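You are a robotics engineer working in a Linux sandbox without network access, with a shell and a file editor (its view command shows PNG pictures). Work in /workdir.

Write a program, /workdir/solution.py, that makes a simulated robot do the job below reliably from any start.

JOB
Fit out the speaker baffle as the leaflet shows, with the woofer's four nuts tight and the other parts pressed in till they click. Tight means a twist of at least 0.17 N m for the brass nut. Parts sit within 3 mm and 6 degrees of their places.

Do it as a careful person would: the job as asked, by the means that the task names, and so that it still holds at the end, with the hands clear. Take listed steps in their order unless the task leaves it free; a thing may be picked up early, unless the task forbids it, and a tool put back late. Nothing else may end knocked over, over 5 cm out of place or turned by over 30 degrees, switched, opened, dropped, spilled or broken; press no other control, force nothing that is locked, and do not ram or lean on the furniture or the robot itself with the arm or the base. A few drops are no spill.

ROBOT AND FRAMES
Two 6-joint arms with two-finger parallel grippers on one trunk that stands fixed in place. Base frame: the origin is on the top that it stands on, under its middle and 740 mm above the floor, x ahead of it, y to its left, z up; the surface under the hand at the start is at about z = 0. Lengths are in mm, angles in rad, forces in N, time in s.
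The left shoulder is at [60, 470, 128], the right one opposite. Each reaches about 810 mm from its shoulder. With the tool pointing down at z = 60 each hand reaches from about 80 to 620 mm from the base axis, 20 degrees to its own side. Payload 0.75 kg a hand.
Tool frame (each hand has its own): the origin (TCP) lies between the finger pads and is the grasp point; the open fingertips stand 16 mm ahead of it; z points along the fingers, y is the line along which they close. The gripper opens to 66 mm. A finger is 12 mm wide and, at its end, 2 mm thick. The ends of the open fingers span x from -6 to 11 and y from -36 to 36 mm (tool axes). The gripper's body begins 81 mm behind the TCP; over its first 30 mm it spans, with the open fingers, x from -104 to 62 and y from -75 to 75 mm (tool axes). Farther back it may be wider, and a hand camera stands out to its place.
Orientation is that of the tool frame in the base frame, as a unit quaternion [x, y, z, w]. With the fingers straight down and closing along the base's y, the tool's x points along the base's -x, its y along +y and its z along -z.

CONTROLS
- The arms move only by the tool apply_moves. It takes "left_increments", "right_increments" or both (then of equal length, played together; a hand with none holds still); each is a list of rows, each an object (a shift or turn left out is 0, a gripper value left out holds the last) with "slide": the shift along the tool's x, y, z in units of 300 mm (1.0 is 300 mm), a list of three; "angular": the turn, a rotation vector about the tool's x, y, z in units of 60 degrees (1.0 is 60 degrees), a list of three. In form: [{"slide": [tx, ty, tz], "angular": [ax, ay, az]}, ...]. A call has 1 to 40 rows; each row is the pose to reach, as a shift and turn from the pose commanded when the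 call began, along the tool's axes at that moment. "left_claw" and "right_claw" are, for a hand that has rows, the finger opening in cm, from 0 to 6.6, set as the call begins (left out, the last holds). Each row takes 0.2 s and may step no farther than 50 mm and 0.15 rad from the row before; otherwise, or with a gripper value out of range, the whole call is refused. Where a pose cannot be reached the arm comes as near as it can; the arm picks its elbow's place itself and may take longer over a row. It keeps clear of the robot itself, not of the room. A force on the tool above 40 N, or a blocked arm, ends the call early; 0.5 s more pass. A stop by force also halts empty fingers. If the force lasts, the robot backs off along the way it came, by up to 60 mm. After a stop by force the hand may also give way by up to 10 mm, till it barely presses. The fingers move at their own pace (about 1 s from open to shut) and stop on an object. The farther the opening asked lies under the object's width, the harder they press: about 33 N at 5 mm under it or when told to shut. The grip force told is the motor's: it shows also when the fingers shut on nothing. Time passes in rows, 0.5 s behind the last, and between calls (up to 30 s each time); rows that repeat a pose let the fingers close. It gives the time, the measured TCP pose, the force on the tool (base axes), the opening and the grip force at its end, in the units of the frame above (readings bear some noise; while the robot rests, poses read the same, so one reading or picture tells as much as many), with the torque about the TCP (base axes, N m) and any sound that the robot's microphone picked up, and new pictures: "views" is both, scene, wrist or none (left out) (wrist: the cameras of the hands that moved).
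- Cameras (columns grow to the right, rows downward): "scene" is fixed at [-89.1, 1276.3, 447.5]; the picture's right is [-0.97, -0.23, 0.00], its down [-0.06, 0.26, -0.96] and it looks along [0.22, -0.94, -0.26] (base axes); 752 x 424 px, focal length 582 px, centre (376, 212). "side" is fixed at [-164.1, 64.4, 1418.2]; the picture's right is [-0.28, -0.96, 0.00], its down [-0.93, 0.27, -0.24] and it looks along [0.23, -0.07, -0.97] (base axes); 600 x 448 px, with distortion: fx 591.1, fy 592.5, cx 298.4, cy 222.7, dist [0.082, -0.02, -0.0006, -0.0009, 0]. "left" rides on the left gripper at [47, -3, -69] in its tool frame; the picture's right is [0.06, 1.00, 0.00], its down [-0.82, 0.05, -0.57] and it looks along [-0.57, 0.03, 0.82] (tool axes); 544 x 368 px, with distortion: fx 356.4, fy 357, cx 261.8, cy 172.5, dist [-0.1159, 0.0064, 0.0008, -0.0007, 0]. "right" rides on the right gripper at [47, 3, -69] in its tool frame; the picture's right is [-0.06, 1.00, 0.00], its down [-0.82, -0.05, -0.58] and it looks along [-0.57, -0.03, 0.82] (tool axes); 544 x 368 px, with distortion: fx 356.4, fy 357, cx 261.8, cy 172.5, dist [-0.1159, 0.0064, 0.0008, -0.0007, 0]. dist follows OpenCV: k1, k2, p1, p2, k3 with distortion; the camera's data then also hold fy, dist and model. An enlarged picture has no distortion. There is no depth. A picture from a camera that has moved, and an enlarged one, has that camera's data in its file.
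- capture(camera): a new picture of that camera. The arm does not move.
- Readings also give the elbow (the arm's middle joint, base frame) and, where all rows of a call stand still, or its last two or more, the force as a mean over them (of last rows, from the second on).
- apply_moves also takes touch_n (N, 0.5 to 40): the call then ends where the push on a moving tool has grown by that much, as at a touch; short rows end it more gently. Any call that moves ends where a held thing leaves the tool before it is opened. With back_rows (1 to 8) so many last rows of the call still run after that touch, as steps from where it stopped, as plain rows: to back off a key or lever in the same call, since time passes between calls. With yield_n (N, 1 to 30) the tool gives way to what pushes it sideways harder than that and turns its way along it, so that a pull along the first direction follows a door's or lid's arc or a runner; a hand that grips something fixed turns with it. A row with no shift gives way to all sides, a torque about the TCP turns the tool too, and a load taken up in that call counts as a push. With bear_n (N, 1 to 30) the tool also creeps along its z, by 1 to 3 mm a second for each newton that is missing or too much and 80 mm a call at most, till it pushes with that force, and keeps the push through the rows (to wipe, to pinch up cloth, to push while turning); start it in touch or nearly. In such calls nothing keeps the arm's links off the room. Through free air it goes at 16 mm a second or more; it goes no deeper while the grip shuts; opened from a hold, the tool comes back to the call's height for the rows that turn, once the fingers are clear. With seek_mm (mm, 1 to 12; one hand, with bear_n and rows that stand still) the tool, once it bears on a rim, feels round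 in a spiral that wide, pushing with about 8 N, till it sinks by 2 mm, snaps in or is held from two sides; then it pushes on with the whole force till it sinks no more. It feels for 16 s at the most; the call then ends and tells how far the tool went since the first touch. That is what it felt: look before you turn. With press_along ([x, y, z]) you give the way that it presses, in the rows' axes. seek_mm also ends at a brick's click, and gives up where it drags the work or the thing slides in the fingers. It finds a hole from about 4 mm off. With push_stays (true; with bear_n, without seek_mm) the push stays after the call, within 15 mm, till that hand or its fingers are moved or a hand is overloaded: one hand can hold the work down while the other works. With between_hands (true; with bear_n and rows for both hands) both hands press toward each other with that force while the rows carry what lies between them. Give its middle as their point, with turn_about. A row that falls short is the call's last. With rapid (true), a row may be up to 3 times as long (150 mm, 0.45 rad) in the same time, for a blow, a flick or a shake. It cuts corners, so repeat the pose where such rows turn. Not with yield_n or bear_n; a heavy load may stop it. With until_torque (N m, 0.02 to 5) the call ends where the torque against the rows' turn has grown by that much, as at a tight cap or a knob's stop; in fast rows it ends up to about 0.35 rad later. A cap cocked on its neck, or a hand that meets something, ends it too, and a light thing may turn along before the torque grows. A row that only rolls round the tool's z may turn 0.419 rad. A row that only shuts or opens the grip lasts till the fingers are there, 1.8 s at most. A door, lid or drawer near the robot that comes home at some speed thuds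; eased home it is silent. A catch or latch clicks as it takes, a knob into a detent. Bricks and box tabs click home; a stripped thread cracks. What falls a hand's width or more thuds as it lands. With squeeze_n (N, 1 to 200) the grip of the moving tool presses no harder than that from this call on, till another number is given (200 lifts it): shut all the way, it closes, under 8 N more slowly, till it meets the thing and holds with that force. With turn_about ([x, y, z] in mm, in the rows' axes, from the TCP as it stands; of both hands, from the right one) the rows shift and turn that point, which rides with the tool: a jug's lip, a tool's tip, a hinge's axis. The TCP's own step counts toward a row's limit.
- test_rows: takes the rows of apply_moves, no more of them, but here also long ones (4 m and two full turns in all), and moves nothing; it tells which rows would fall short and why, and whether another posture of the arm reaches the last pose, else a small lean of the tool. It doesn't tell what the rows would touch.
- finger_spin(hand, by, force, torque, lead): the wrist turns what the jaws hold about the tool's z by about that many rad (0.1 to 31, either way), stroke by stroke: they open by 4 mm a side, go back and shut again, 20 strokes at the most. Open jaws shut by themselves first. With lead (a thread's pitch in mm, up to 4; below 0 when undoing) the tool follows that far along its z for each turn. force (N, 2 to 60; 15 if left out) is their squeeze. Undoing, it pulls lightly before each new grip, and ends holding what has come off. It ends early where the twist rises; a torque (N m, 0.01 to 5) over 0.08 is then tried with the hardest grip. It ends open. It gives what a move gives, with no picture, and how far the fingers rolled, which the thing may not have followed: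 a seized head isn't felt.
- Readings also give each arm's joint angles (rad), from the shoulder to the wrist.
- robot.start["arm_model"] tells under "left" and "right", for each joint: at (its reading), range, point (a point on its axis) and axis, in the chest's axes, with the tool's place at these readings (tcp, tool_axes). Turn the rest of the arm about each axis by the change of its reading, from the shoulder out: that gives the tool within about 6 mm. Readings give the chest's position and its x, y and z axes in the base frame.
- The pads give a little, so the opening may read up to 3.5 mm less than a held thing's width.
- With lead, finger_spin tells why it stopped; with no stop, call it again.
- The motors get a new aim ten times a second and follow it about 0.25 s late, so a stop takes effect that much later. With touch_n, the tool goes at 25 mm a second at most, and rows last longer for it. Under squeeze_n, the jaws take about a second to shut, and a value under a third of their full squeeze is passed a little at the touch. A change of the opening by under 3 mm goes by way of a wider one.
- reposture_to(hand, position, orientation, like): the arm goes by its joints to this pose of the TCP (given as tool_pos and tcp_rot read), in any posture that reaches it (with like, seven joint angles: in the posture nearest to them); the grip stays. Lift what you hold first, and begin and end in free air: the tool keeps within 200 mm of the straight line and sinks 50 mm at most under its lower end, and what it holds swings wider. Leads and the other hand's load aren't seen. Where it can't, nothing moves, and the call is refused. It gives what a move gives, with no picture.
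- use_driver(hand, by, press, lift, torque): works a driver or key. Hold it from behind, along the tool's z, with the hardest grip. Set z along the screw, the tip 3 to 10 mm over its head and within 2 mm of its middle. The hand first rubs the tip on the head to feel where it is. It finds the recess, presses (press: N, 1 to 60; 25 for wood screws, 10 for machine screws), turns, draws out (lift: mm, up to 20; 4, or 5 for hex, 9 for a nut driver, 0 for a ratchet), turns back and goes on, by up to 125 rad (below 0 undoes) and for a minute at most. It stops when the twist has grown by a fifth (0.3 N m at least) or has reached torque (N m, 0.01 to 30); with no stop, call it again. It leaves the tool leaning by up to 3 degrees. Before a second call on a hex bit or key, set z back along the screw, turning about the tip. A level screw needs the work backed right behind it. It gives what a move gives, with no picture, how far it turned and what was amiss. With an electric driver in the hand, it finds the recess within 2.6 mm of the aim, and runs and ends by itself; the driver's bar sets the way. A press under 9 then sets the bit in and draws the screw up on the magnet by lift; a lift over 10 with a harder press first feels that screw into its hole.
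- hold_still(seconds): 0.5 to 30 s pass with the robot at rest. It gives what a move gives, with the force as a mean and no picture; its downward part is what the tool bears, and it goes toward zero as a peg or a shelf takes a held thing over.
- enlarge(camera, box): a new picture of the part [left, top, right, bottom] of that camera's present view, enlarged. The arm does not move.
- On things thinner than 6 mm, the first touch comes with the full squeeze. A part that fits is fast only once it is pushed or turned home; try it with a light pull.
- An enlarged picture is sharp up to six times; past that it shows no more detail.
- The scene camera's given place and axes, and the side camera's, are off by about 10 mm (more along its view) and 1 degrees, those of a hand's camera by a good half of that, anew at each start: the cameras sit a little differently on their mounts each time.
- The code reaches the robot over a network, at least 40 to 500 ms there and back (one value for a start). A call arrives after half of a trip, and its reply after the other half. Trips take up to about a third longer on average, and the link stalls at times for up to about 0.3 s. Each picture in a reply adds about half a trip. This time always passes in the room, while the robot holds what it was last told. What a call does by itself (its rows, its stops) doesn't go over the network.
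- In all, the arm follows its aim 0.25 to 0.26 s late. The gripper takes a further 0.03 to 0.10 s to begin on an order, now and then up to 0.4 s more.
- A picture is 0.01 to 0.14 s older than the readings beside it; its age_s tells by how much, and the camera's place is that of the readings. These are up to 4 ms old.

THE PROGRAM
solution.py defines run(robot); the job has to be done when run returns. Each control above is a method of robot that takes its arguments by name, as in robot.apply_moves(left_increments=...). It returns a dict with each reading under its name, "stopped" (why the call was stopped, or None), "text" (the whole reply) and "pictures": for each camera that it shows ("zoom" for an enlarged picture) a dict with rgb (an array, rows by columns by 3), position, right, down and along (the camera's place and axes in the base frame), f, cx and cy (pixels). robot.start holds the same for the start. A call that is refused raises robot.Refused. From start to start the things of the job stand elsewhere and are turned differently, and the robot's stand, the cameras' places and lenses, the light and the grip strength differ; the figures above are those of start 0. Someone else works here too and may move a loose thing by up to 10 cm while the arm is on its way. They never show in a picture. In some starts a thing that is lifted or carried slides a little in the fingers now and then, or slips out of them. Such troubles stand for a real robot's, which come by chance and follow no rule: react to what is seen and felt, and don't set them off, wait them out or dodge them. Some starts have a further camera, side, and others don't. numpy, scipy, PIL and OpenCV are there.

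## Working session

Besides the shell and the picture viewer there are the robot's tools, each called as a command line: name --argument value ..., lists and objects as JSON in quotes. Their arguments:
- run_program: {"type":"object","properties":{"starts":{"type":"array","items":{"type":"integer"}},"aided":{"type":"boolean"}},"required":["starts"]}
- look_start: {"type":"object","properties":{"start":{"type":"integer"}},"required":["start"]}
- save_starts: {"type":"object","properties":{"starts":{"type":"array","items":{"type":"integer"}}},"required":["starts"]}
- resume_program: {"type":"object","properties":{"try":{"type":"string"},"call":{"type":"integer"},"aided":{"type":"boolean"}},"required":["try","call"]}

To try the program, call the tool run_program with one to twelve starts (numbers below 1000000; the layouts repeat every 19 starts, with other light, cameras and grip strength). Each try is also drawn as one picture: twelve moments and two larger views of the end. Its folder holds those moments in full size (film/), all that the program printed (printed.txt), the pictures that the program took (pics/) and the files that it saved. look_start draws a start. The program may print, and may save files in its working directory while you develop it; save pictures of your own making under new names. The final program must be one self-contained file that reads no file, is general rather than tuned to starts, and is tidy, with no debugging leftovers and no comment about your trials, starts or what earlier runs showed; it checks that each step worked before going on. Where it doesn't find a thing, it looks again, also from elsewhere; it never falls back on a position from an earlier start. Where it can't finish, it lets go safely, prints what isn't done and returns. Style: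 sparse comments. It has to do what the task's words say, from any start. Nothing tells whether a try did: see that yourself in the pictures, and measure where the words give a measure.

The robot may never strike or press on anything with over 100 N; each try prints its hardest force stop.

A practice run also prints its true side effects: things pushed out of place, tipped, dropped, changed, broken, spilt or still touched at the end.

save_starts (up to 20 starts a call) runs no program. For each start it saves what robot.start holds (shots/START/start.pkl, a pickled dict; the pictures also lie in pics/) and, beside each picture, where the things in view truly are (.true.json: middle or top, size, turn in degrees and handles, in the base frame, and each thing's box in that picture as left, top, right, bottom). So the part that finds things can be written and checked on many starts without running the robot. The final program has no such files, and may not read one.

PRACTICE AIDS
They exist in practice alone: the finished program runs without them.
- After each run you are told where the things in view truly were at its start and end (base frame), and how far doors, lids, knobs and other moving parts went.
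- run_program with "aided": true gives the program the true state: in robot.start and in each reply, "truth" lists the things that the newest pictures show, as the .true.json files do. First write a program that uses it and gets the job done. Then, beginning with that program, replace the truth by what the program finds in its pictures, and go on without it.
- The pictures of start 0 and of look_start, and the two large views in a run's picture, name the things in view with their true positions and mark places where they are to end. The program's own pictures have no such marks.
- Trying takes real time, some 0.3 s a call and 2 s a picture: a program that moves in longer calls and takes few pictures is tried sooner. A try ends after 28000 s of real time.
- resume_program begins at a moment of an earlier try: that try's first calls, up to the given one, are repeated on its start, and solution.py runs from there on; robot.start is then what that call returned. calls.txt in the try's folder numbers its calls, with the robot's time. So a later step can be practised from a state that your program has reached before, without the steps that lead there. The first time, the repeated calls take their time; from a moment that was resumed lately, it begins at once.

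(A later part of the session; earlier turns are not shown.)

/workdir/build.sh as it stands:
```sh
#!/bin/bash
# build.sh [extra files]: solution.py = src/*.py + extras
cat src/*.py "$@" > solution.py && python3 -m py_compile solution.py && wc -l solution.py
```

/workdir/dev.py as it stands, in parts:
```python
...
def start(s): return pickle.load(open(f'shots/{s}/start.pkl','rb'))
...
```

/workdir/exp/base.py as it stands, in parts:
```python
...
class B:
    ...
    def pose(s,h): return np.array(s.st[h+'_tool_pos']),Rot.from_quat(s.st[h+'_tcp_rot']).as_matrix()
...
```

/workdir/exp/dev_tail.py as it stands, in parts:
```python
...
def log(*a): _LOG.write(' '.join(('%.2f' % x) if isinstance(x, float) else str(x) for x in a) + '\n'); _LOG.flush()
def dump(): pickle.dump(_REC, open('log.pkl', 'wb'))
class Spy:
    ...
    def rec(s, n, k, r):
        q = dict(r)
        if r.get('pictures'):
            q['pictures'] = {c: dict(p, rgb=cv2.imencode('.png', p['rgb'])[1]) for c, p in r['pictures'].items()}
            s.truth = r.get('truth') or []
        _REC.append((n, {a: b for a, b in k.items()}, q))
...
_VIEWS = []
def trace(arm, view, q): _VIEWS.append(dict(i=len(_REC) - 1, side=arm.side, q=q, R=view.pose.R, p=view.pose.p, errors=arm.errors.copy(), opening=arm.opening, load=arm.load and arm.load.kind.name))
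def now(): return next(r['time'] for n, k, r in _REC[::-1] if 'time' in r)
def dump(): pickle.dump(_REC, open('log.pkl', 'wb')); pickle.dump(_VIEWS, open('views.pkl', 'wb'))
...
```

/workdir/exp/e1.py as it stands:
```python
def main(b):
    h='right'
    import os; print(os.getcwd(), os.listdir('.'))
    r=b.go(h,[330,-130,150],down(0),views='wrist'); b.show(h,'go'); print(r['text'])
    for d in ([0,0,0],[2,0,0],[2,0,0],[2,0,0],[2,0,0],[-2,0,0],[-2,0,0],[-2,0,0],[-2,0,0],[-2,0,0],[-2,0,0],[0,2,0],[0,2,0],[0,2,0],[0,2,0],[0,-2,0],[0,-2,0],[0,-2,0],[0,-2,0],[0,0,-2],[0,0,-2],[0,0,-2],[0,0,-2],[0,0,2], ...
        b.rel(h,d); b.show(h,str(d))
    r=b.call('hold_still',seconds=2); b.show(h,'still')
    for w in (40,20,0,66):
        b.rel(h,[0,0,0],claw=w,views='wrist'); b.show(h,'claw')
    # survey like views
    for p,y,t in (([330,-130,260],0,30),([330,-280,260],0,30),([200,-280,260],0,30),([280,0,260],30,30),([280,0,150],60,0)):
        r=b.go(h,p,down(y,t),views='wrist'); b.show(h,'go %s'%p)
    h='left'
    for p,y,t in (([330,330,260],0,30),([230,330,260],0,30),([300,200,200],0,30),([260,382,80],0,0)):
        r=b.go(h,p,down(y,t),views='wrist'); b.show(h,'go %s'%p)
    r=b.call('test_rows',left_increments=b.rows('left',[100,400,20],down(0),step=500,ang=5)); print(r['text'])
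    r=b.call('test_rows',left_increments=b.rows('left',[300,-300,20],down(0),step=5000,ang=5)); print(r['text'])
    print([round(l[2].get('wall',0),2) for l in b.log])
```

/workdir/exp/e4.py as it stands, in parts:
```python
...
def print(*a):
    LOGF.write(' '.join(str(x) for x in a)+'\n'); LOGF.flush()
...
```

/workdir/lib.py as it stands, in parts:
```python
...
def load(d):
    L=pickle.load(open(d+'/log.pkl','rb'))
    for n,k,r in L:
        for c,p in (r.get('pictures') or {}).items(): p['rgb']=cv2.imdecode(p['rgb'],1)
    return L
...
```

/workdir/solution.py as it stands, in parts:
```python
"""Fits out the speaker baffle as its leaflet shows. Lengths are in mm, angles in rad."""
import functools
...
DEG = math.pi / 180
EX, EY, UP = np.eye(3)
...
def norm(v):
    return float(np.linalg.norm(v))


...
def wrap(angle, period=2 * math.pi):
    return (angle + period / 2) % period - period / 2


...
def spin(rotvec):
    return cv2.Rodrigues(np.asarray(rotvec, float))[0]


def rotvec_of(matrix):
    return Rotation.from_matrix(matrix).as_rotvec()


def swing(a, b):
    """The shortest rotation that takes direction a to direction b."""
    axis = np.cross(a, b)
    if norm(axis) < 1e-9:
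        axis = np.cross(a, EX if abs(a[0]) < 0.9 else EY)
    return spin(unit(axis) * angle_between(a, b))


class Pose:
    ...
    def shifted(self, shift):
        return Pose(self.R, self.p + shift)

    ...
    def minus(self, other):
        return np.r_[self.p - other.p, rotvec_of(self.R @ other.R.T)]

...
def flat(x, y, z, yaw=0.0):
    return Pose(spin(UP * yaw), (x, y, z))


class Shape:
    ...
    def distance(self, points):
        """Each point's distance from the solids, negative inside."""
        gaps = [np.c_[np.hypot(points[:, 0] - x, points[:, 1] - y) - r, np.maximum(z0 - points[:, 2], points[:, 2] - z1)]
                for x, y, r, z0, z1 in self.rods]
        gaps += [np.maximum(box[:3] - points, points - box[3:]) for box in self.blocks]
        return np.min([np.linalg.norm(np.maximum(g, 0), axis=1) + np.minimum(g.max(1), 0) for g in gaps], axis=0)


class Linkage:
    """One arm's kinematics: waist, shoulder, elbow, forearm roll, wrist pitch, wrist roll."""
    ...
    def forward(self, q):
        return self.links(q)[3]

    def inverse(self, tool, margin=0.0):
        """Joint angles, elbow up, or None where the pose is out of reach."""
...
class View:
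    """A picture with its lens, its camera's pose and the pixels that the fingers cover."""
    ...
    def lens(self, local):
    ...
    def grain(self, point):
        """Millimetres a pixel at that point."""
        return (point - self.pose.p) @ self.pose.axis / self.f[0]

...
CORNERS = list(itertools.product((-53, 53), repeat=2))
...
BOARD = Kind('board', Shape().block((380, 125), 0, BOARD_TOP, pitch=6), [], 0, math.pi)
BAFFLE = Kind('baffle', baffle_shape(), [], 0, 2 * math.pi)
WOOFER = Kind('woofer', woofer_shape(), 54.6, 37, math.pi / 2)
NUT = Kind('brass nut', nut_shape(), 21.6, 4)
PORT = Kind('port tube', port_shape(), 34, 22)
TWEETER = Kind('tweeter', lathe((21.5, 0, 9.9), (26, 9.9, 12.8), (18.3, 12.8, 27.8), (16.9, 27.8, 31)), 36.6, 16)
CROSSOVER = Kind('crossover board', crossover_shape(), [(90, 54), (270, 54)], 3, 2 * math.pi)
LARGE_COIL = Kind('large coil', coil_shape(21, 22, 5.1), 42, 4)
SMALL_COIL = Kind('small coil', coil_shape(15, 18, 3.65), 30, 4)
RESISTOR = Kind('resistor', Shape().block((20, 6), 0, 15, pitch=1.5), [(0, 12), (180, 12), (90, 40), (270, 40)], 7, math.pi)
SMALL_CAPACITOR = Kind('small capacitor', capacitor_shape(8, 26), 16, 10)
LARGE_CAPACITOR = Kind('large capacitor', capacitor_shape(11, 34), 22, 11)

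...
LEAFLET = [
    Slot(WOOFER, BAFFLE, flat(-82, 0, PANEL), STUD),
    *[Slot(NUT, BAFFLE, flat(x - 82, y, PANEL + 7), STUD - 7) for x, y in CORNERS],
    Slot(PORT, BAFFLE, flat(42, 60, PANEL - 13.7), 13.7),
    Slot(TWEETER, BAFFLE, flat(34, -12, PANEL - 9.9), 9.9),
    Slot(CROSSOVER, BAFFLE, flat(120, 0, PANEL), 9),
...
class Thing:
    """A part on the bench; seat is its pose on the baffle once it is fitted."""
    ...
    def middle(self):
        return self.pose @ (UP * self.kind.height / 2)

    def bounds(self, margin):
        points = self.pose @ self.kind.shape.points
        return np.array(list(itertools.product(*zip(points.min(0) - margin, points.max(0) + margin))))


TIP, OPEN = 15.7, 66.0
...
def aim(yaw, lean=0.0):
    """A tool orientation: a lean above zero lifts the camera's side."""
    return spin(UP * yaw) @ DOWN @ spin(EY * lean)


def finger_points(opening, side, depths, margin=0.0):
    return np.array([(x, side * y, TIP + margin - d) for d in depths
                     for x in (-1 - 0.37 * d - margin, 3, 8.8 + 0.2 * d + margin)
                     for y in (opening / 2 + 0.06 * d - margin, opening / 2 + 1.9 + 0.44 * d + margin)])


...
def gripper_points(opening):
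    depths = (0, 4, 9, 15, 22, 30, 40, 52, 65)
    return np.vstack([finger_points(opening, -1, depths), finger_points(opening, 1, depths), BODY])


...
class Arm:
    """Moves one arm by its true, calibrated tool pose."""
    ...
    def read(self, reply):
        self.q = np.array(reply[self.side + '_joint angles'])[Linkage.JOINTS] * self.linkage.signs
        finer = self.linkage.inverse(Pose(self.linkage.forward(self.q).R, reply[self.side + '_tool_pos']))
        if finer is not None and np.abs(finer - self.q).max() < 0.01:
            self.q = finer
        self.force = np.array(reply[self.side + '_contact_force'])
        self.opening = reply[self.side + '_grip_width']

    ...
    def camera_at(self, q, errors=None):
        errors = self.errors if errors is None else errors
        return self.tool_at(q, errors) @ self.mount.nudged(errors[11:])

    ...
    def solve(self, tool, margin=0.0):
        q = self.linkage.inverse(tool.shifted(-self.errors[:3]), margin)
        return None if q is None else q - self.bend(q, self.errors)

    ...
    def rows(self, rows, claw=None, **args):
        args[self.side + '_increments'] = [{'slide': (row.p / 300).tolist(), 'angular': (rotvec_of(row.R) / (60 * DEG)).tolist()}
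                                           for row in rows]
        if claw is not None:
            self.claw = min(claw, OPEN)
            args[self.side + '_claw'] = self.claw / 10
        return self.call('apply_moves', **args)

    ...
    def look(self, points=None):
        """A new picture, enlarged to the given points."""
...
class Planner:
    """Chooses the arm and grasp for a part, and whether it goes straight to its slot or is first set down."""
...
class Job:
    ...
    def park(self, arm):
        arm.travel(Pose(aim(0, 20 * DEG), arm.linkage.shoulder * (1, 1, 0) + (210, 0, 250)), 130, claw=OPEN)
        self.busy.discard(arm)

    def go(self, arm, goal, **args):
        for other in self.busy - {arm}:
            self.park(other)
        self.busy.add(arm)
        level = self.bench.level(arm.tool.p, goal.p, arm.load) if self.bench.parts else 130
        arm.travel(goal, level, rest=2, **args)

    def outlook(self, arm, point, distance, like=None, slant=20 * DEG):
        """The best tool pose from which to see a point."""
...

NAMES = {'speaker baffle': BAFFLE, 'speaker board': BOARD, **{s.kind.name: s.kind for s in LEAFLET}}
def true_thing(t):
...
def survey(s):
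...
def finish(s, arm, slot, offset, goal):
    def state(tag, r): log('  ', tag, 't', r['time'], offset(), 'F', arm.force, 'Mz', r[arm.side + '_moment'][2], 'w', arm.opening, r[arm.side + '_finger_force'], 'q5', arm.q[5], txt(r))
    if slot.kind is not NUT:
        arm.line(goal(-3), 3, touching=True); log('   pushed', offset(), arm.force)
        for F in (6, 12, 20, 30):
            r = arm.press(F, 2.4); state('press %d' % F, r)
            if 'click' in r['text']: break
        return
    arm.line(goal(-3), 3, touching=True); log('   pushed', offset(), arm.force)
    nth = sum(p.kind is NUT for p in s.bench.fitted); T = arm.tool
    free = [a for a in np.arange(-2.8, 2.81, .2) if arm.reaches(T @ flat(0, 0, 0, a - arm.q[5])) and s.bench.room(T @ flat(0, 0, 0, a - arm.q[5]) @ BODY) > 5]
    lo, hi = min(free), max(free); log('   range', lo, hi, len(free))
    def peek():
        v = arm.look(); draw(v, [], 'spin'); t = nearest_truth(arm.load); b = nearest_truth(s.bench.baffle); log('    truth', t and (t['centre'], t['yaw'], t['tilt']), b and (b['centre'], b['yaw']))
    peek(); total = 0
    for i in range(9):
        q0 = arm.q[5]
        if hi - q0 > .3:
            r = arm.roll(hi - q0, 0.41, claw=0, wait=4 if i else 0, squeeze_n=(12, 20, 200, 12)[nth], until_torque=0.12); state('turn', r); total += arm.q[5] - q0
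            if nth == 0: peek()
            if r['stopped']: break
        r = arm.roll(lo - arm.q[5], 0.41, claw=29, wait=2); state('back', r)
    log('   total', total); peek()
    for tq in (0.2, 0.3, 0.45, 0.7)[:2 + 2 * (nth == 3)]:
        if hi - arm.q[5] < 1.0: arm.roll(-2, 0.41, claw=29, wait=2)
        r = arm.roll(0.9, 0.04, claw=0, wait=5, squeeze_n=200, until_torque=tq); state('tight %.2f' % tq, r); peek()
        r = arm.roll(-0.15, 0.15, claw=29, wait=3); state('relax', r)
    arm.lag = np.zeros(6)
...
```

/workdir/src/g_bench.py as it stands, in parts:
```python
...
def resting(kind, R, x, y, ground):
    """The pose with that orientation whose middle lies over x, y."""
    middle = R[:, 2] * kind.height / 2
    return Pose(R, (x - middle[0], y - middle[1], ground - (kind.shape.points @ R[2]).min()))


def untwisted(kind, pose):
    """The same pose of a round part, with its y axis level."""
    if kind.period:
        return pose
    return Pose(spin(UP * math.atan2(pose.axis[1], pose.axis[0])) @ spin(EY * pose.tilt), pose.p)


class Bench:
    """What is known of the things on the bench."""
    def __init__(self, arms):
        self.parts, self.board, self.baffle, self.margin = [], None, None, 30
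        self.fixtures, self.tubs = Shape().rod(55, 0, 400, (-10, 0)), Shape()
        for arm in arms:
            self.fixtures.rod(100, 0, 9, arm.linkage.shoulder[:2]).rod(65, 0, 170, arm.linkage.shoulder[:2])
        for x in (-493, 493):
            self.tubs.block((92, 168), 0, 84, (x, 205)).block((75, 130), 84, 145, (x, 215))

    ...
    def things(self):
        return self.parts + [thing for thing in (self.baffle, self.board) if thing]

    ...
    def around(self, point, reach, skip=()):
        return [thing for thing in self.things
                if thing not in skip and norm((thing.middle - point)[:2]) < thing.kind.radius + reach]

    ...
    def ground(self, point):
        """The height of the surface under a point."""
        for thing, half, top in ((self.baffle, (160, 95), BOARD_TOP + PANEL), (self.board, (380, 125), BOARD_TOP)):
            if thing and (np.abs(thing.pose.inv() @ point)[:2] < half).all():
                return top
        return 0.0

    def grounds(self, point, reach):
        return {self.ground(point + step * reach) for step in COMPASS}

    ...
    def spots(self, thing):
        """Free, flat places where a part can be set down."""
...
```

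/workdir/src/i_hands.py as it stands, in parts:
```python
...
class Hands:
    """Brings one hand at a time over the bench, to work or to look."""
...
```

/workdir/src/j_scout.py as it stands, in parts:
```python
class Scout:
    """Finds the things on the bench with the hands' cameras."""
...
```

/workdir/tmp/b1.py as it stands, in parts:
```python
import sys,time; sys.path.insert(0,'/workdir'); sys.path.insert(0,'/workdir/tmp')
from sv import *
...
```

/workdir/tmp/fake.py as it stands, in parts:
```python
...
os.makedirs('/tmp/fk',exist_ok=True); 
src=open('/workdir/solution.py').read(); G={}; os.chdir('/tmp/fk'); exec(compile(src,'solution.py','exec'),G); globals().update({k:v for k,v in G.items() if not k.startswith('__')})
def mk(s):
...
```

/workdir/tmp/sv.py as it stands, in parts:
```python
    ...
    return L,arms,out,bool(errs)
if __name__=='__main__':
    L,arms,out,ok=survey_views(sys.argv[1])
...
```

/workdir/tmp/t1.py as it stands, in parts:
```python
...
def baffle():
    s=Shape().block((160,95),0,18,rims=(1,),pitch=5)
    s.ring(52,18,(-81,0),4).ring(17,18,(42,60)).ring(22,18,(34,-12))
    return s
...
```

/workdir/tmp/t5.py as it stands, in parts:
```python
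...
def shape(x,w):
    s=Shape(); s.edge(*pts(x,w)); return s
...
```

```bash
cd /workdir && sed -i 's/block((75, 130), 84, 145, (x, 215))/block((80, 115), 84, 165, (x, 235))/' src/g_bench.py && cat > tmp/sim.py <<'EOF'
"""Crude offline stand-in for the robot: kinematics, grasping, snapping and a painter's renderer."""
import sys,pickle,json,glob,os,time,copy; import numpy as np, cv2
W='/workdir'; os.makedirs('/tmp/fk',exist_ok=True)
G={}; src=open(W+'/solution.py').read()
def boot(tag):
    d='/tmp/fk/'+tag; os.makedirs(d,exist_ok=True); os.chdir(d)
    for f in glob.glob('*'): os.remove(f)
    exec(compile(src,W+'/solution.py','exec'),G); globals().update({k:v for k,v in G.items() if not k.startswith('__') and k not in('run','Sim')})
COL={'baffle':((215,160,90),)*2,'board':((125,150,165),(170,140,90)),'woofer':((45,42,40),(30,28,28)),'brass nut':((235,190,60),(160,115,30)),'port tube':((62,62,62),(48,48,48)),'tweeter':((50,50,50),(32,32,32)),
 'crossover board':((55,140,80),(30,80,45)),'large coil':((230,125,65),(170,85,40)),'small coil':((230,125,65),(170,85,40)),'resistor':((235,230,210),(185,180,160)),'small capacitor':((215,170,40),(190,150,30)),'large capacitor':((30,70,180),(25,55,150))}
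class Refused(Exception): pass
class Sim:
    Refused=Refused
    def __init__(s,n,trouble=0):
        s.rng=np.random.default_rng(n); d=pickle.load(open(f'{W}/shots/{n%19}/start.pkl','rb')); T={}; s.trouble=trouble
        for f in glob.glob(f'{W}/shots/{n%19}/pics/*.true.json'):
            for t in json.load(open(f))['things']: T[t['name']+str(t['centre'])]=t
        s.names={'speaker baffle':BAFFLE,'speaker board':BOARD,**{x.kind.name:x.kind for x in LEAFLET}}; s.things=[]
        for t in T.values():
            if t['name'] in s.names:
                k=s.names[t['name']]; R=spin(UP*t['yaw']*DEG)@spin(EX*(t['tilt'] if t['tilt']>60 else 0)*DEG); s.things.append(Thing(k,Pose(R,np.array(t['centre'])-R[:,2]*k.height/2)))
        s.baffle=next(t for t in s.things if t.kind is BAFFLE)
        if not any(t.kind is BOARD for t in s.things): b=s.baffle.pose.p; s.things.append(Thing(BOARD,flat(330 if b[0]>300 else 280,max(b[1],-220),0,-90*DEG)))
        s.board=next(t for t in s.things if t.kind is BOARD); s.board.pose.p[2]=0
        s.start=d; s.arms={x:Arm(s,x) for x in('left','right')}; s.t=0; s.calls=0; s.bench=Bench(list(s.arms.values())); s.bench.board,s.bench.baffle=s.board,s.baffle
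        s.bench.parts=[t for t in s.things if t.kind not in(BAFFLE,BOARD)]
        for t in s.bench.parts:
            c=t.middle; t.pose=resting(t.kind,t.pose.R,c[0],c[1],s.bench.ground(c)); t.turned=0; t.on=None
        for a in s.arms.values(): a.errors=a.TYPICAL+s.rng.normal(size=17)*a.SPREAD*np.r_[np.full(11,.7),np.full(6,.6)]; a.cmd=a.q.copy(); a.opening=66; a.load=None
        s.start=dict(d,**s.reply()); s.start['pictures']={x:s.render(x) for x in s.arms}
    def truth(s):
        inv={v:k for k,v in s.names.items()}
        return [dict(name=inv[t.kind],centre=t.middle.round().tolist(),yaw=round(t.pose.yaw/DEG if t.pose.tilt<1 else math.atan2(t.pose.R[1,0],t.pose.R[0,0])/DEG),tilt=round(t.pose.tilt/DEG)) for t in s.things]
    def reply(s,stopped=None,heard=None,text=''):
        r=dict(stopped=stopped,text=text+(stopped or ''),time=round(s.t,1),truth=s.truth(),pictures={}); s.calls+=1
        if heard: r['heard']=heard
        for x,a in s.arms.items():
            j=np.zeros(7); j[Linkage.JOINTS]=a.q*a.linkage.signs
            r.update({x+'_joint angles':j.round(3).tolist(),x+'_tool_pos':a.linkage.forward(a.q).p.round(1).tolist(),x+'_contact_force':[0,0,0],x+'_moment':[0,0,0],x+'_grip_width':a.opening,x+'_finger_force':25. if a.load else 0})
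        return r
    def render(s,side,box=None):
        a=s.arms[side]; P=dict(a.lens)
        if box is not None:
            z=544/(box[2]-box[0]); P=dict(rgb=P['rgb'],f=P['f']*z,cx=(P['cx']-box[0])*z,cy=(P['cy']-box[1])*z)
        v=View(P,a.camera_at(a.q)); im=np.full((736,1088,3),(160,155,150),np.uint8); C=v.pose.p
        def px(p):
            l=(p-C)@v.pose.R; l=l[l[:,2]>15]
            return np.round(np.clip((v.lens(l)+.5)*2-.5,-3e4,3e4)*4).astype(np.int32) if len(l)>2 else None
        def fill(p,c,hull=False):
            q=px(p)
            if q is not None: cv2.fillPoly(im,[cv2.convexHull(q) if hull else q],tuple(int(x) for x in c),cv2.LINE_8,2)
        an=np.linspace(0,2*np.pi,48); circ=lambda x,y,r,z:np.c_[x+r*np.cos(an),y+r*np.sin(an),z+0*an]
        def quad(c): return np.vstack([np.linspace(p,q,30) for p,q in zip(c,c[1:]+c[:1])])
        def paint(t):
            top,wall=COL[t.kind.name]; e=t.pose.inv()@C; n=t.kind.name; sh=t.kind.shape; up=e[2]>t.kind.height/2
            prims=[('b',b,b[2],b[5]) for b in sh.blocks]+[('r',r,r[3],r[4]) for r in sh.rods]
            for k,(ty,b,z0,z1) in enumerate(sorted(prims,key=lambda p:p[2] if up else -p[3])):
                tp,wl=(top,wall) if k==0 or n not in('baffle','crossover board') else ((225,220,200),(160,155,140))
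                if ty=='b':
                    c=[(b[0],b[1]),(b[3],b[1]),(b[3],b[4]),(b[0],b[4])]
                    for i,ok in enumerate((e[1]<b[1],e[0]>b[3],e[1]>b[4],e[0]<b[0])):
                        if ok: fill(t.pose@quad([(*c[i],z0),(*c[(i+1)%4],z0),(*c[(i+1)%4],z1),(*c[i],z1)]),np.array(wl)*(1-.15*(i%2)))
                    if e[2]>z1 or e[2]<z0: fill(t.pose@quad([(*p,z1 if up else z0) for p in c]),tp)
                    if n=='baffle':
                        for r,at in((52,(-82,0)),(17.2,(42,60)),(21.7,(34,-12))): fill(t.pose@circ(*at,r,z1),(95,110,120))
                    if n=='crossover board' and k: fill(t.pose@quad([(x,y-75.1,z1) for x,y in((20.1,6.2),(-20.1,6.2),(-20.1,-6.2),(20.1,-6.2))]),top)
                    if n=='woofer':
                        for at in CORNERS: fill(t.pose@circ(*at,3.3,3),(120,120,120))
                    if n=='resistor' and up and 'LETTERING' in G:
                        for st in LETTERING: cv2.polylines(im,[px(t.pose@np.array([(*p,15) for p in (*st,st[-1])]))],False,(40,40,40),max(1,round(1.6/v.grain(t.middle))),cv2.LINE_8,2) if v.grain(t.middle)>.06 else 0
                else:
                    x,y,r=b[:3]; fill(t.pose@np.vstack([circ(x,y,r,z0),circ(x,y,r,z1)]),np.array(wl)*(1+.25*(k%2)),True)
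                    if (n in('woofer','tweeter')) and z1==t.kind.height: tp=(205,205,205)
                    if e[2]>z1 or e[2]<z0: fill(t.pose@circ(x,y,r,z1 if e[2]>z1 else z0),tp)
                    if n=='crossover board' and r>8: fill(t.pose@circ(x,y,r-3,z1),top)
            bore={'brass nut':2.85 if up else 3.88,'port tube':14.5,'large coil':5.1,'small coil':3.65,'small capacitor':5.9,'large capacitor':8.9}.get(n)
            if bore and(e[2]>t.kind.height or(e[2]<0 and 'cap' not in n)): fill(t.pose@circ(0,0,bore,t.kind.height*up),(215,215,215) if 'cap' in n else(25,22,20))
        paint(s.board); paint(s.baffle)
        for t in sorted(s.bench.parts,key=lambda t:(t.kind not in(WOOFER,CROSSOVER) or t is a.load,-norm(t.middle-C))): paint(t)
        for sd in(-1,1): fill(a.tool@finger_points(a.opening,sd,np.arange(0,65,8)),(22,20,18),True)
        im=cv2.GaussianBlur(cv2.resize(im,(544,368),interpolation=cv2.INTER_AREA).astype(np.float32),(0,0),.8)+s.rng.normal(size=(368,544,3))
        return dict(P,rgb=im.clip(0,255).astype(np.uint8))
    def capture(s,camera): s.t+=.4; return dict(stopped=None,text='',truth=s.truth(),pictures={camera:s.render(camera)})
    def enlarge(s,camera,box): s.t+=.4; return dict(stopped=None,text='',truth=s.truth(),pictures={'zoom':s.render(camera,box)})
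    def test_rows(s,**k): return dict(stopped=None,text='')
    def hold_still(s,seconds): s.t+=seconds; return s.reply()
    def slot_under(s,t,tol):
        for sl in LEAFLET:
            c=[x for x in s.bench.fitted+[s.baffle] if x.kind is sl.carrier]
            if sl.kind is t.kind and c:
                p=c[0].pose@sl.place
                if norm((p.p-t.pose.p)[:2])<tol and t.pose.tilt<.2 and abs(wrap(t.pose.yaw-p.yaw,t.kind.period or 1e-6))<.08: return sl,p
    def claw(s,a,w):
        if a.load and w>a.opening+1:
            t,a.load=a.load,None
            if not t.seat and not t.on:
                R=t.pose.R; c=t.middle; R=swing(R[:,2],UP)@R if t.pose.tilt<.5 else swing(R[:,2],R[:,2]*(1,1,0))@R if t.pose.tilt<2.4 else swing(R[:,2],-UP)@R
                t.pose=resting(t.kind,R,c[0],c[1],s.bench.ground(c))
                if c[2]-t.middle[2]>8: print('  SIM drop',t.kind.name,round(c[2]-t.middle[2]))
        if a.load: return
        pad=np.array([(x,y,z) for x in(0,4,8) for z in(0,5,10,15) for y in np.arange(-a.opening/2,a.opening/2,.25)])
        for t in s.bench.around(a.tool.p,40,[s.board,s.baffle]):
            y=pad[t.kind.shape.distance(t.pose.inv()@(a.tool@pad))<0][:,1]
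            if len(y) and np.ptp(y)>w and w<a.opening:
                a.opening=np.ptp(y)-.5; a.load=t
                if not t.on and not t.seat: t.pose=t.pose.shifted(-a.tool.R[:,1]*(y.max()+y.min())/2)
                a.held=a.tool.inv()@t.pose; return
        a.opening=w
    def apply_moves(s,**k):
        side='left' if 'left_increments' in k else 'right'; a=s.arms[side]; rows=k[side+'_increments']; base=a.linkage.forward(a.cmd); prev=Pose(); heard=None
        if not 1<=len(rows)<=40: raise Refused('rows %d'%len(rows))
        if side+'_claw' in k:
            if not 0<=k[side+'_claw']<=6.6: raise Refused('claw')
            s.claw(a,k[side+'_claw']*10); s.t+=.8*(len(rows)==1)
        s.t+=.7
        for r in rows:
            P=Pose(spin(np.array(r['angular'])*60*DEG),np.array(r['slide'])*300); d=P.minus(prev); prev=P; s.t+=.2
            if norm(d[:3])>50 or norm(d[3:])>(.419 if norm(d[:5])<1e-6 else .15): raise Refused('step %s'%d)
            q=a.linkage.inverse(base@P)
            if q is None: print('  SIM unreachable'); continue
            a.cmd=q; q0=a.q; a.q=np.clip(a.q,q-a.SLACK,q+a.SLACK); t=a.load
            if t and t.on and t.kind is NUT and abs(a.q[5]-q0[5])>.02:
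                t.turned=min(t.turned+a.q[5]-q0[5],39.3); t.pose=t.on.shifted(UP*(4-t.turned*.8/6.28-4+1)); t.pose.p[2]=41-t.turned*5/39.3
                if t.turned>=39.3 and 'until_torque' in k: t.seat=s.baffle.pose.inv()@t.pose; t.tight=max(getattr(t,'tight',0),k['until_torque']); a.cmd=a.q; return s.reply('the torque grew by the amount asked')
                continue
            if t and not t.seat:
                if s.trouble and s.rng.random()<.002*s.trouble and not t.on and t.pose.p[2]>30: print('  SIM slip',t.kind.name); s.claw(a,70); a.opening=0; return s.reply('what was held has left the tool')
                old=t.pose; t.pose=a.tool@a.held; hit=s.slot_under(t,2.2) or (t.on and s.slot_under(t,8)); near=s.slot_under(t,14); low=(t.pose@t.kind.shape.points)[:,2].min()
                floor=hit[1].p[2]+(1 if t.kind is NUT else 1.5) if hit else near[1].p[2]+near[0].travel if near else s.bench.ground(t.middle)
                t.on=hit[1] if hit and low<hit[1].p[2]+hit[0].travel-1 else None
                if low<floor:
                    a.q=a.solve(a.tool.shifted(UP*(floor-low))); t.pose=a.tool@a.held
                    if hit and t.kind is not NUT and floor-low>5: t.pose=Pose(swing(t.pose.axis,UP)@t.pose.R,hit[1].p); t.seat=s.baffle.pose.inv()@t.pose; heard='snap'
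            elif t:
                d=(a.tool@a.held).p[2]-t.pose.p[2]
                if d<0: a.q=a.solve(a.tool.shifted(-UP*d))
            if not t or not(t.on or t.seat):
                pts=a.tool@gripper_points(float(round(a.opening)))
                g=min([pts[:,2].min()]+[x.kind.shape.distance(x.pose.inv()@pts).min() for x in s.bench.around(a.tool.p,150,[t])])
                if g<-2.5: print('  SIM bump %.0f'%g,side,a.tool.p.round(),round(s.t))
        if s.trouble and s.rng.random()<.004*s.trouble:
            L=[t for t in s.bench.parts if not t.seat and not t.on and t.kind is not WOOFER and t.kind is not CROSSOVER and not any(t is x.load for x in s.arms.values())]
            if L:
                t=L[s.rng.integers(len(L))]; sp=[p for p in s.bench.spots(t) if 40<norm(p-t.middle)<100]
                if sp: t.pose=resting(t.kind,t.pose.R,*sp[s.rng.integers(len(sp))]); print('  SIM moved',t.kind.name,round(s.t))
        return s.reply(None,heard)
if __name__=='__main__':
    for n in map(int,sys.argv[1:]):
        boot(str(n)); G.setdefault('trace',lambda *a:0); t0=time.time(); r=Sim(n,float(os.environ.get('T',0))); G['run'](r)
        print(n,'sim %.0fs calls %d real %.0fs'%(r.t,r.calls,time.time()-t0),'loose:',[t.kind.name for t in r.bench.parts if not t.seat],'tight',[getattr(t,'tight',0) for t in r.bench.parts if t.kind is NUT],flush=True)
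EOF
cat > exp/truth.py <<'EOF'

NAMES = {'speaker baffle': BAFFLE, 'speaker board': BOARD, **{s.kind.name: s.kind for s in LEAFLET}}
def true_thing(t):
    k = NAMES[t['name']]; R = spin(UP * t['yaw'] * DEG) @ spin(EX * (t['tilt'] if t['tilt'] > 60 else 0) * DEG)
    return Thing(k, untwisted(k, Pose(R, np.array(t['centre']) - R[:, 2] * k.height / 2)))
def all_truth():
    T = {}
    for n, k, r in _REC:
        now_ = [t for t in r.get('truth') or [] if t['name'] in NAMES]
        for t in now_:
            same = [k for k, u in T.items() if u['name'] == t['name'] and (t['name'] != 'brass nut' or norm(np.subtract(u['centre'], t['centre'])) < 15)]
            T[same[0] if same else len(T)] = t
    return list(T.values())
EOF
cat > exp/e7.py <<'EOF'

def run(robot):
    robot = Spy(robot); arms = [Arm(robot, side) for side in ('left', 'right')]; bench = Bench(arms); hands = Hands(arms, bench); scout = Scout(hands); planner = Planner(bench, arms)
    try:
        scout.survey(); T = all_truth(); _VIEWS.append({'survey': len(_REC), 'errors': {a.side: a.errors for a in arms}, 'baffle': (bench.baffle.pose.R, bench.baffle.pose.p), 'board': (bench.board.pose.R, bench.board.pose.p)})
        for th in (bench.baffle, bench.board): log(th.kind.name, th.pose.p, th.pose.yaw / DEG, [(t['centre'], t['yaw']) for t in T if NAMES[t['name']] is th.kind], now())
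        for a in arms: log(a.side, a.errors[:3], a.errors[3:11] / DEG, a.errors[11:14], a.errors[14:] / DEG)
        bench.parts = [true_thing(t) for t in T if NAMES[t['name']] not in (BAFFLE, BOARD)]
        for th in sorted(bench.parts, key=lambda th: th.middle[1]):
            picks = planner.picks(th); arm = picks[0][1] if picks else min(arms, key=lambda a: norm(a.linkage.shoulder - th.middle))
            like = (th.pose @ picks[0][2]).R if picks else None
            for k in range(2 if th.pose.tilt > 1 or th.kind in (RESISTOR, PORT) or len(bench.grounds(th.middle, th.kind.radius + 2)) > 1 else 1):
                tool = hands.outlook(arm, th, like if k == 0 else spin(UP * (1.3 if arm.q[5] > 0 else -1.3)) @ arm.tool.R)
                if tool is None: log('no view', th.kind.name); continue
                hands.go(arm, tool, claw=OPEN); v = arm.look(th.bounds(16)); _VIEWS[-1]['of'] = (th.kind.name, th.middle)
        arm = hands.out[0]; hands.park(arm); rng = np.random.default_rng(int(abs(robot.start['left_tool_pos'][2] * 10))); out = []
        for _ in range(24):
            h, roll, lean, z = rng.uniform(-1.2, 1.2), rng.choice([0, 0.7, -0.7, 1.57, -1.57, 2.3, -2.3]), rng.choice([0, 0, 12, -12, 24, -24]), rng.choice([12, 30, 60, 110])
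            R = aim(h + roll, lean * DEG); back = arm.linkage.forward(arm.q + arm.lag).inv()
            P = [Pose(R, arm.linkage.shoulder * (1, 1, 0) + (r * math.cos(h), r * math.sin(h), z)) for r in [260] + list(range(220, 50, -10))]
            try:
                r = robot.test_rows(**{arm.side + '_increments': [{'slide': ((back @ p).p / 300).tolist(), 'angular': (rotvec_of((back @ p).R) / (60 * DEG)).tolist()} for p in P]})
                out.append((arm.side, h, roll, lean, z, r['text']))
            except robot.Refused as e: log('refused', e)
        pickle.dump(out, open('self.pkl', 'wb')); log('end', now())
    except Exception:
        import traceback; log(traceback.format_exc())
    dump()
EOF
sed -i 's/^def trace(arm, view, q): _VIEWS/def trace(arm, view, q): view.rgb is arm.lens["rgb"] or _VIEWS/' exp/dev_tail.py
./build.sh exp/dev_tail.py exp/truth.py exp/e7.py && (python3 tmp/sim.py 18 > tmp/o1 2>&1 & python3 tmp/sim.py 10 >tmp/o2 2>&1; wait; cat tmp/o1 tmp/o2 /tmp/fk/18/out.txt /tmp/fk/10/out.txt)
```

```text
1228 solution.py
18 sim 197s calls 60 real 90s loose: ['woofer', 'brass nut', 'brass nut', 'brass nut', 'brass nut', 'tweeter', 'port tube', 'crossover board', 'large coil', 'small coil', 'large capacitor', 'small capacitor', 'resistor'] tight [0, 0, 0, 0]
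10 sim 183s calls 52 real 68s loose: ['woofer', 'brass nut', 'brass nut', 'brass nut', 'brass nut', 'tweeter', 'port tube', 'crossover board', 'large coil', 'small coil', 'large capacitor', 'small capacitor', 'resistor'] tight [0, 0, 0, 0]
sights ['l', 'l', 'l', 'l', 'l', 'l', 'l', 'l', 'l', 'l', 'l', 'r', 'r', 'r', 'r'] shots ['l', 'l', 'l', 'l', 'l', 'l', 'l', 'l', 'l', 'l', 'l', 'l', 'l', 'l', 'l', 'l', 'l', 'l', 'r', 'r', 'r', 'r', 'r', 'r', 'r', 'r', 'r', 'r', 'r']
baffle [263.9 229.5   9. ] -90.20 [([265.0, 230.0, 29.0], -90)] 120.20
board [279.3 230.4   0. ] -90.03 [([280.0, 230.0, 4.0], -90)] 120.20
left [-0.  -1.2 -2.1] [-1.   0.6  1.  -0.5  0.8  2.9  0.1 -0.2] [ 3.3  1.5 -3.5] [0.3 0.2 0.2]
right [ 0.   1.2 -1.2] [ 0.2  0.3 -0.4  0.1  0.4  0.3  0.1  0.1] [-0.6  2.3 -4.4] [ 0.1 -0.3  0.2]
end 197.10
sights ['l', 'l', 'l', 'l', 'r', 'r', 'r', 'r', 'r', 'r', 'r', 'r', 'r', 'r'] shots ['l', 'l', 'l', 'l', 'l', 'l', 'l', 'l', 'l', 'l', 'r', 'r', 'r', 'r', 'r', 'r', 'r', 'r', 'r', 'r', 'r', 'r', 'r', 'r', 'r', 'r', 'r', 'r', 'r']
baffle [ 314.3 -218.3    9. ] -89.85 [([315.0, -220.0, 29.0], -90)] 95.70
board [ 329.7 -219.5    0. ] -89.87 [([330.0, -220.0, 4.0], -90)] 95.70
left [ 0.  -0.8 -2.6] [ 0.1 -0.   0.1  1.2  1.2  0.6  0.1  0. ] [-1.2 -1.3 -3.6] [-0.3 -0.5  0.1]
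right [-0.   0.8 -1.9] [-0.4 -0.5  0.   0.9 -0.3 -3.3  0.1  0. ] [ 3.2  2.3 -3.7] [-0.4  0.1  0.1]
end 183.50
```

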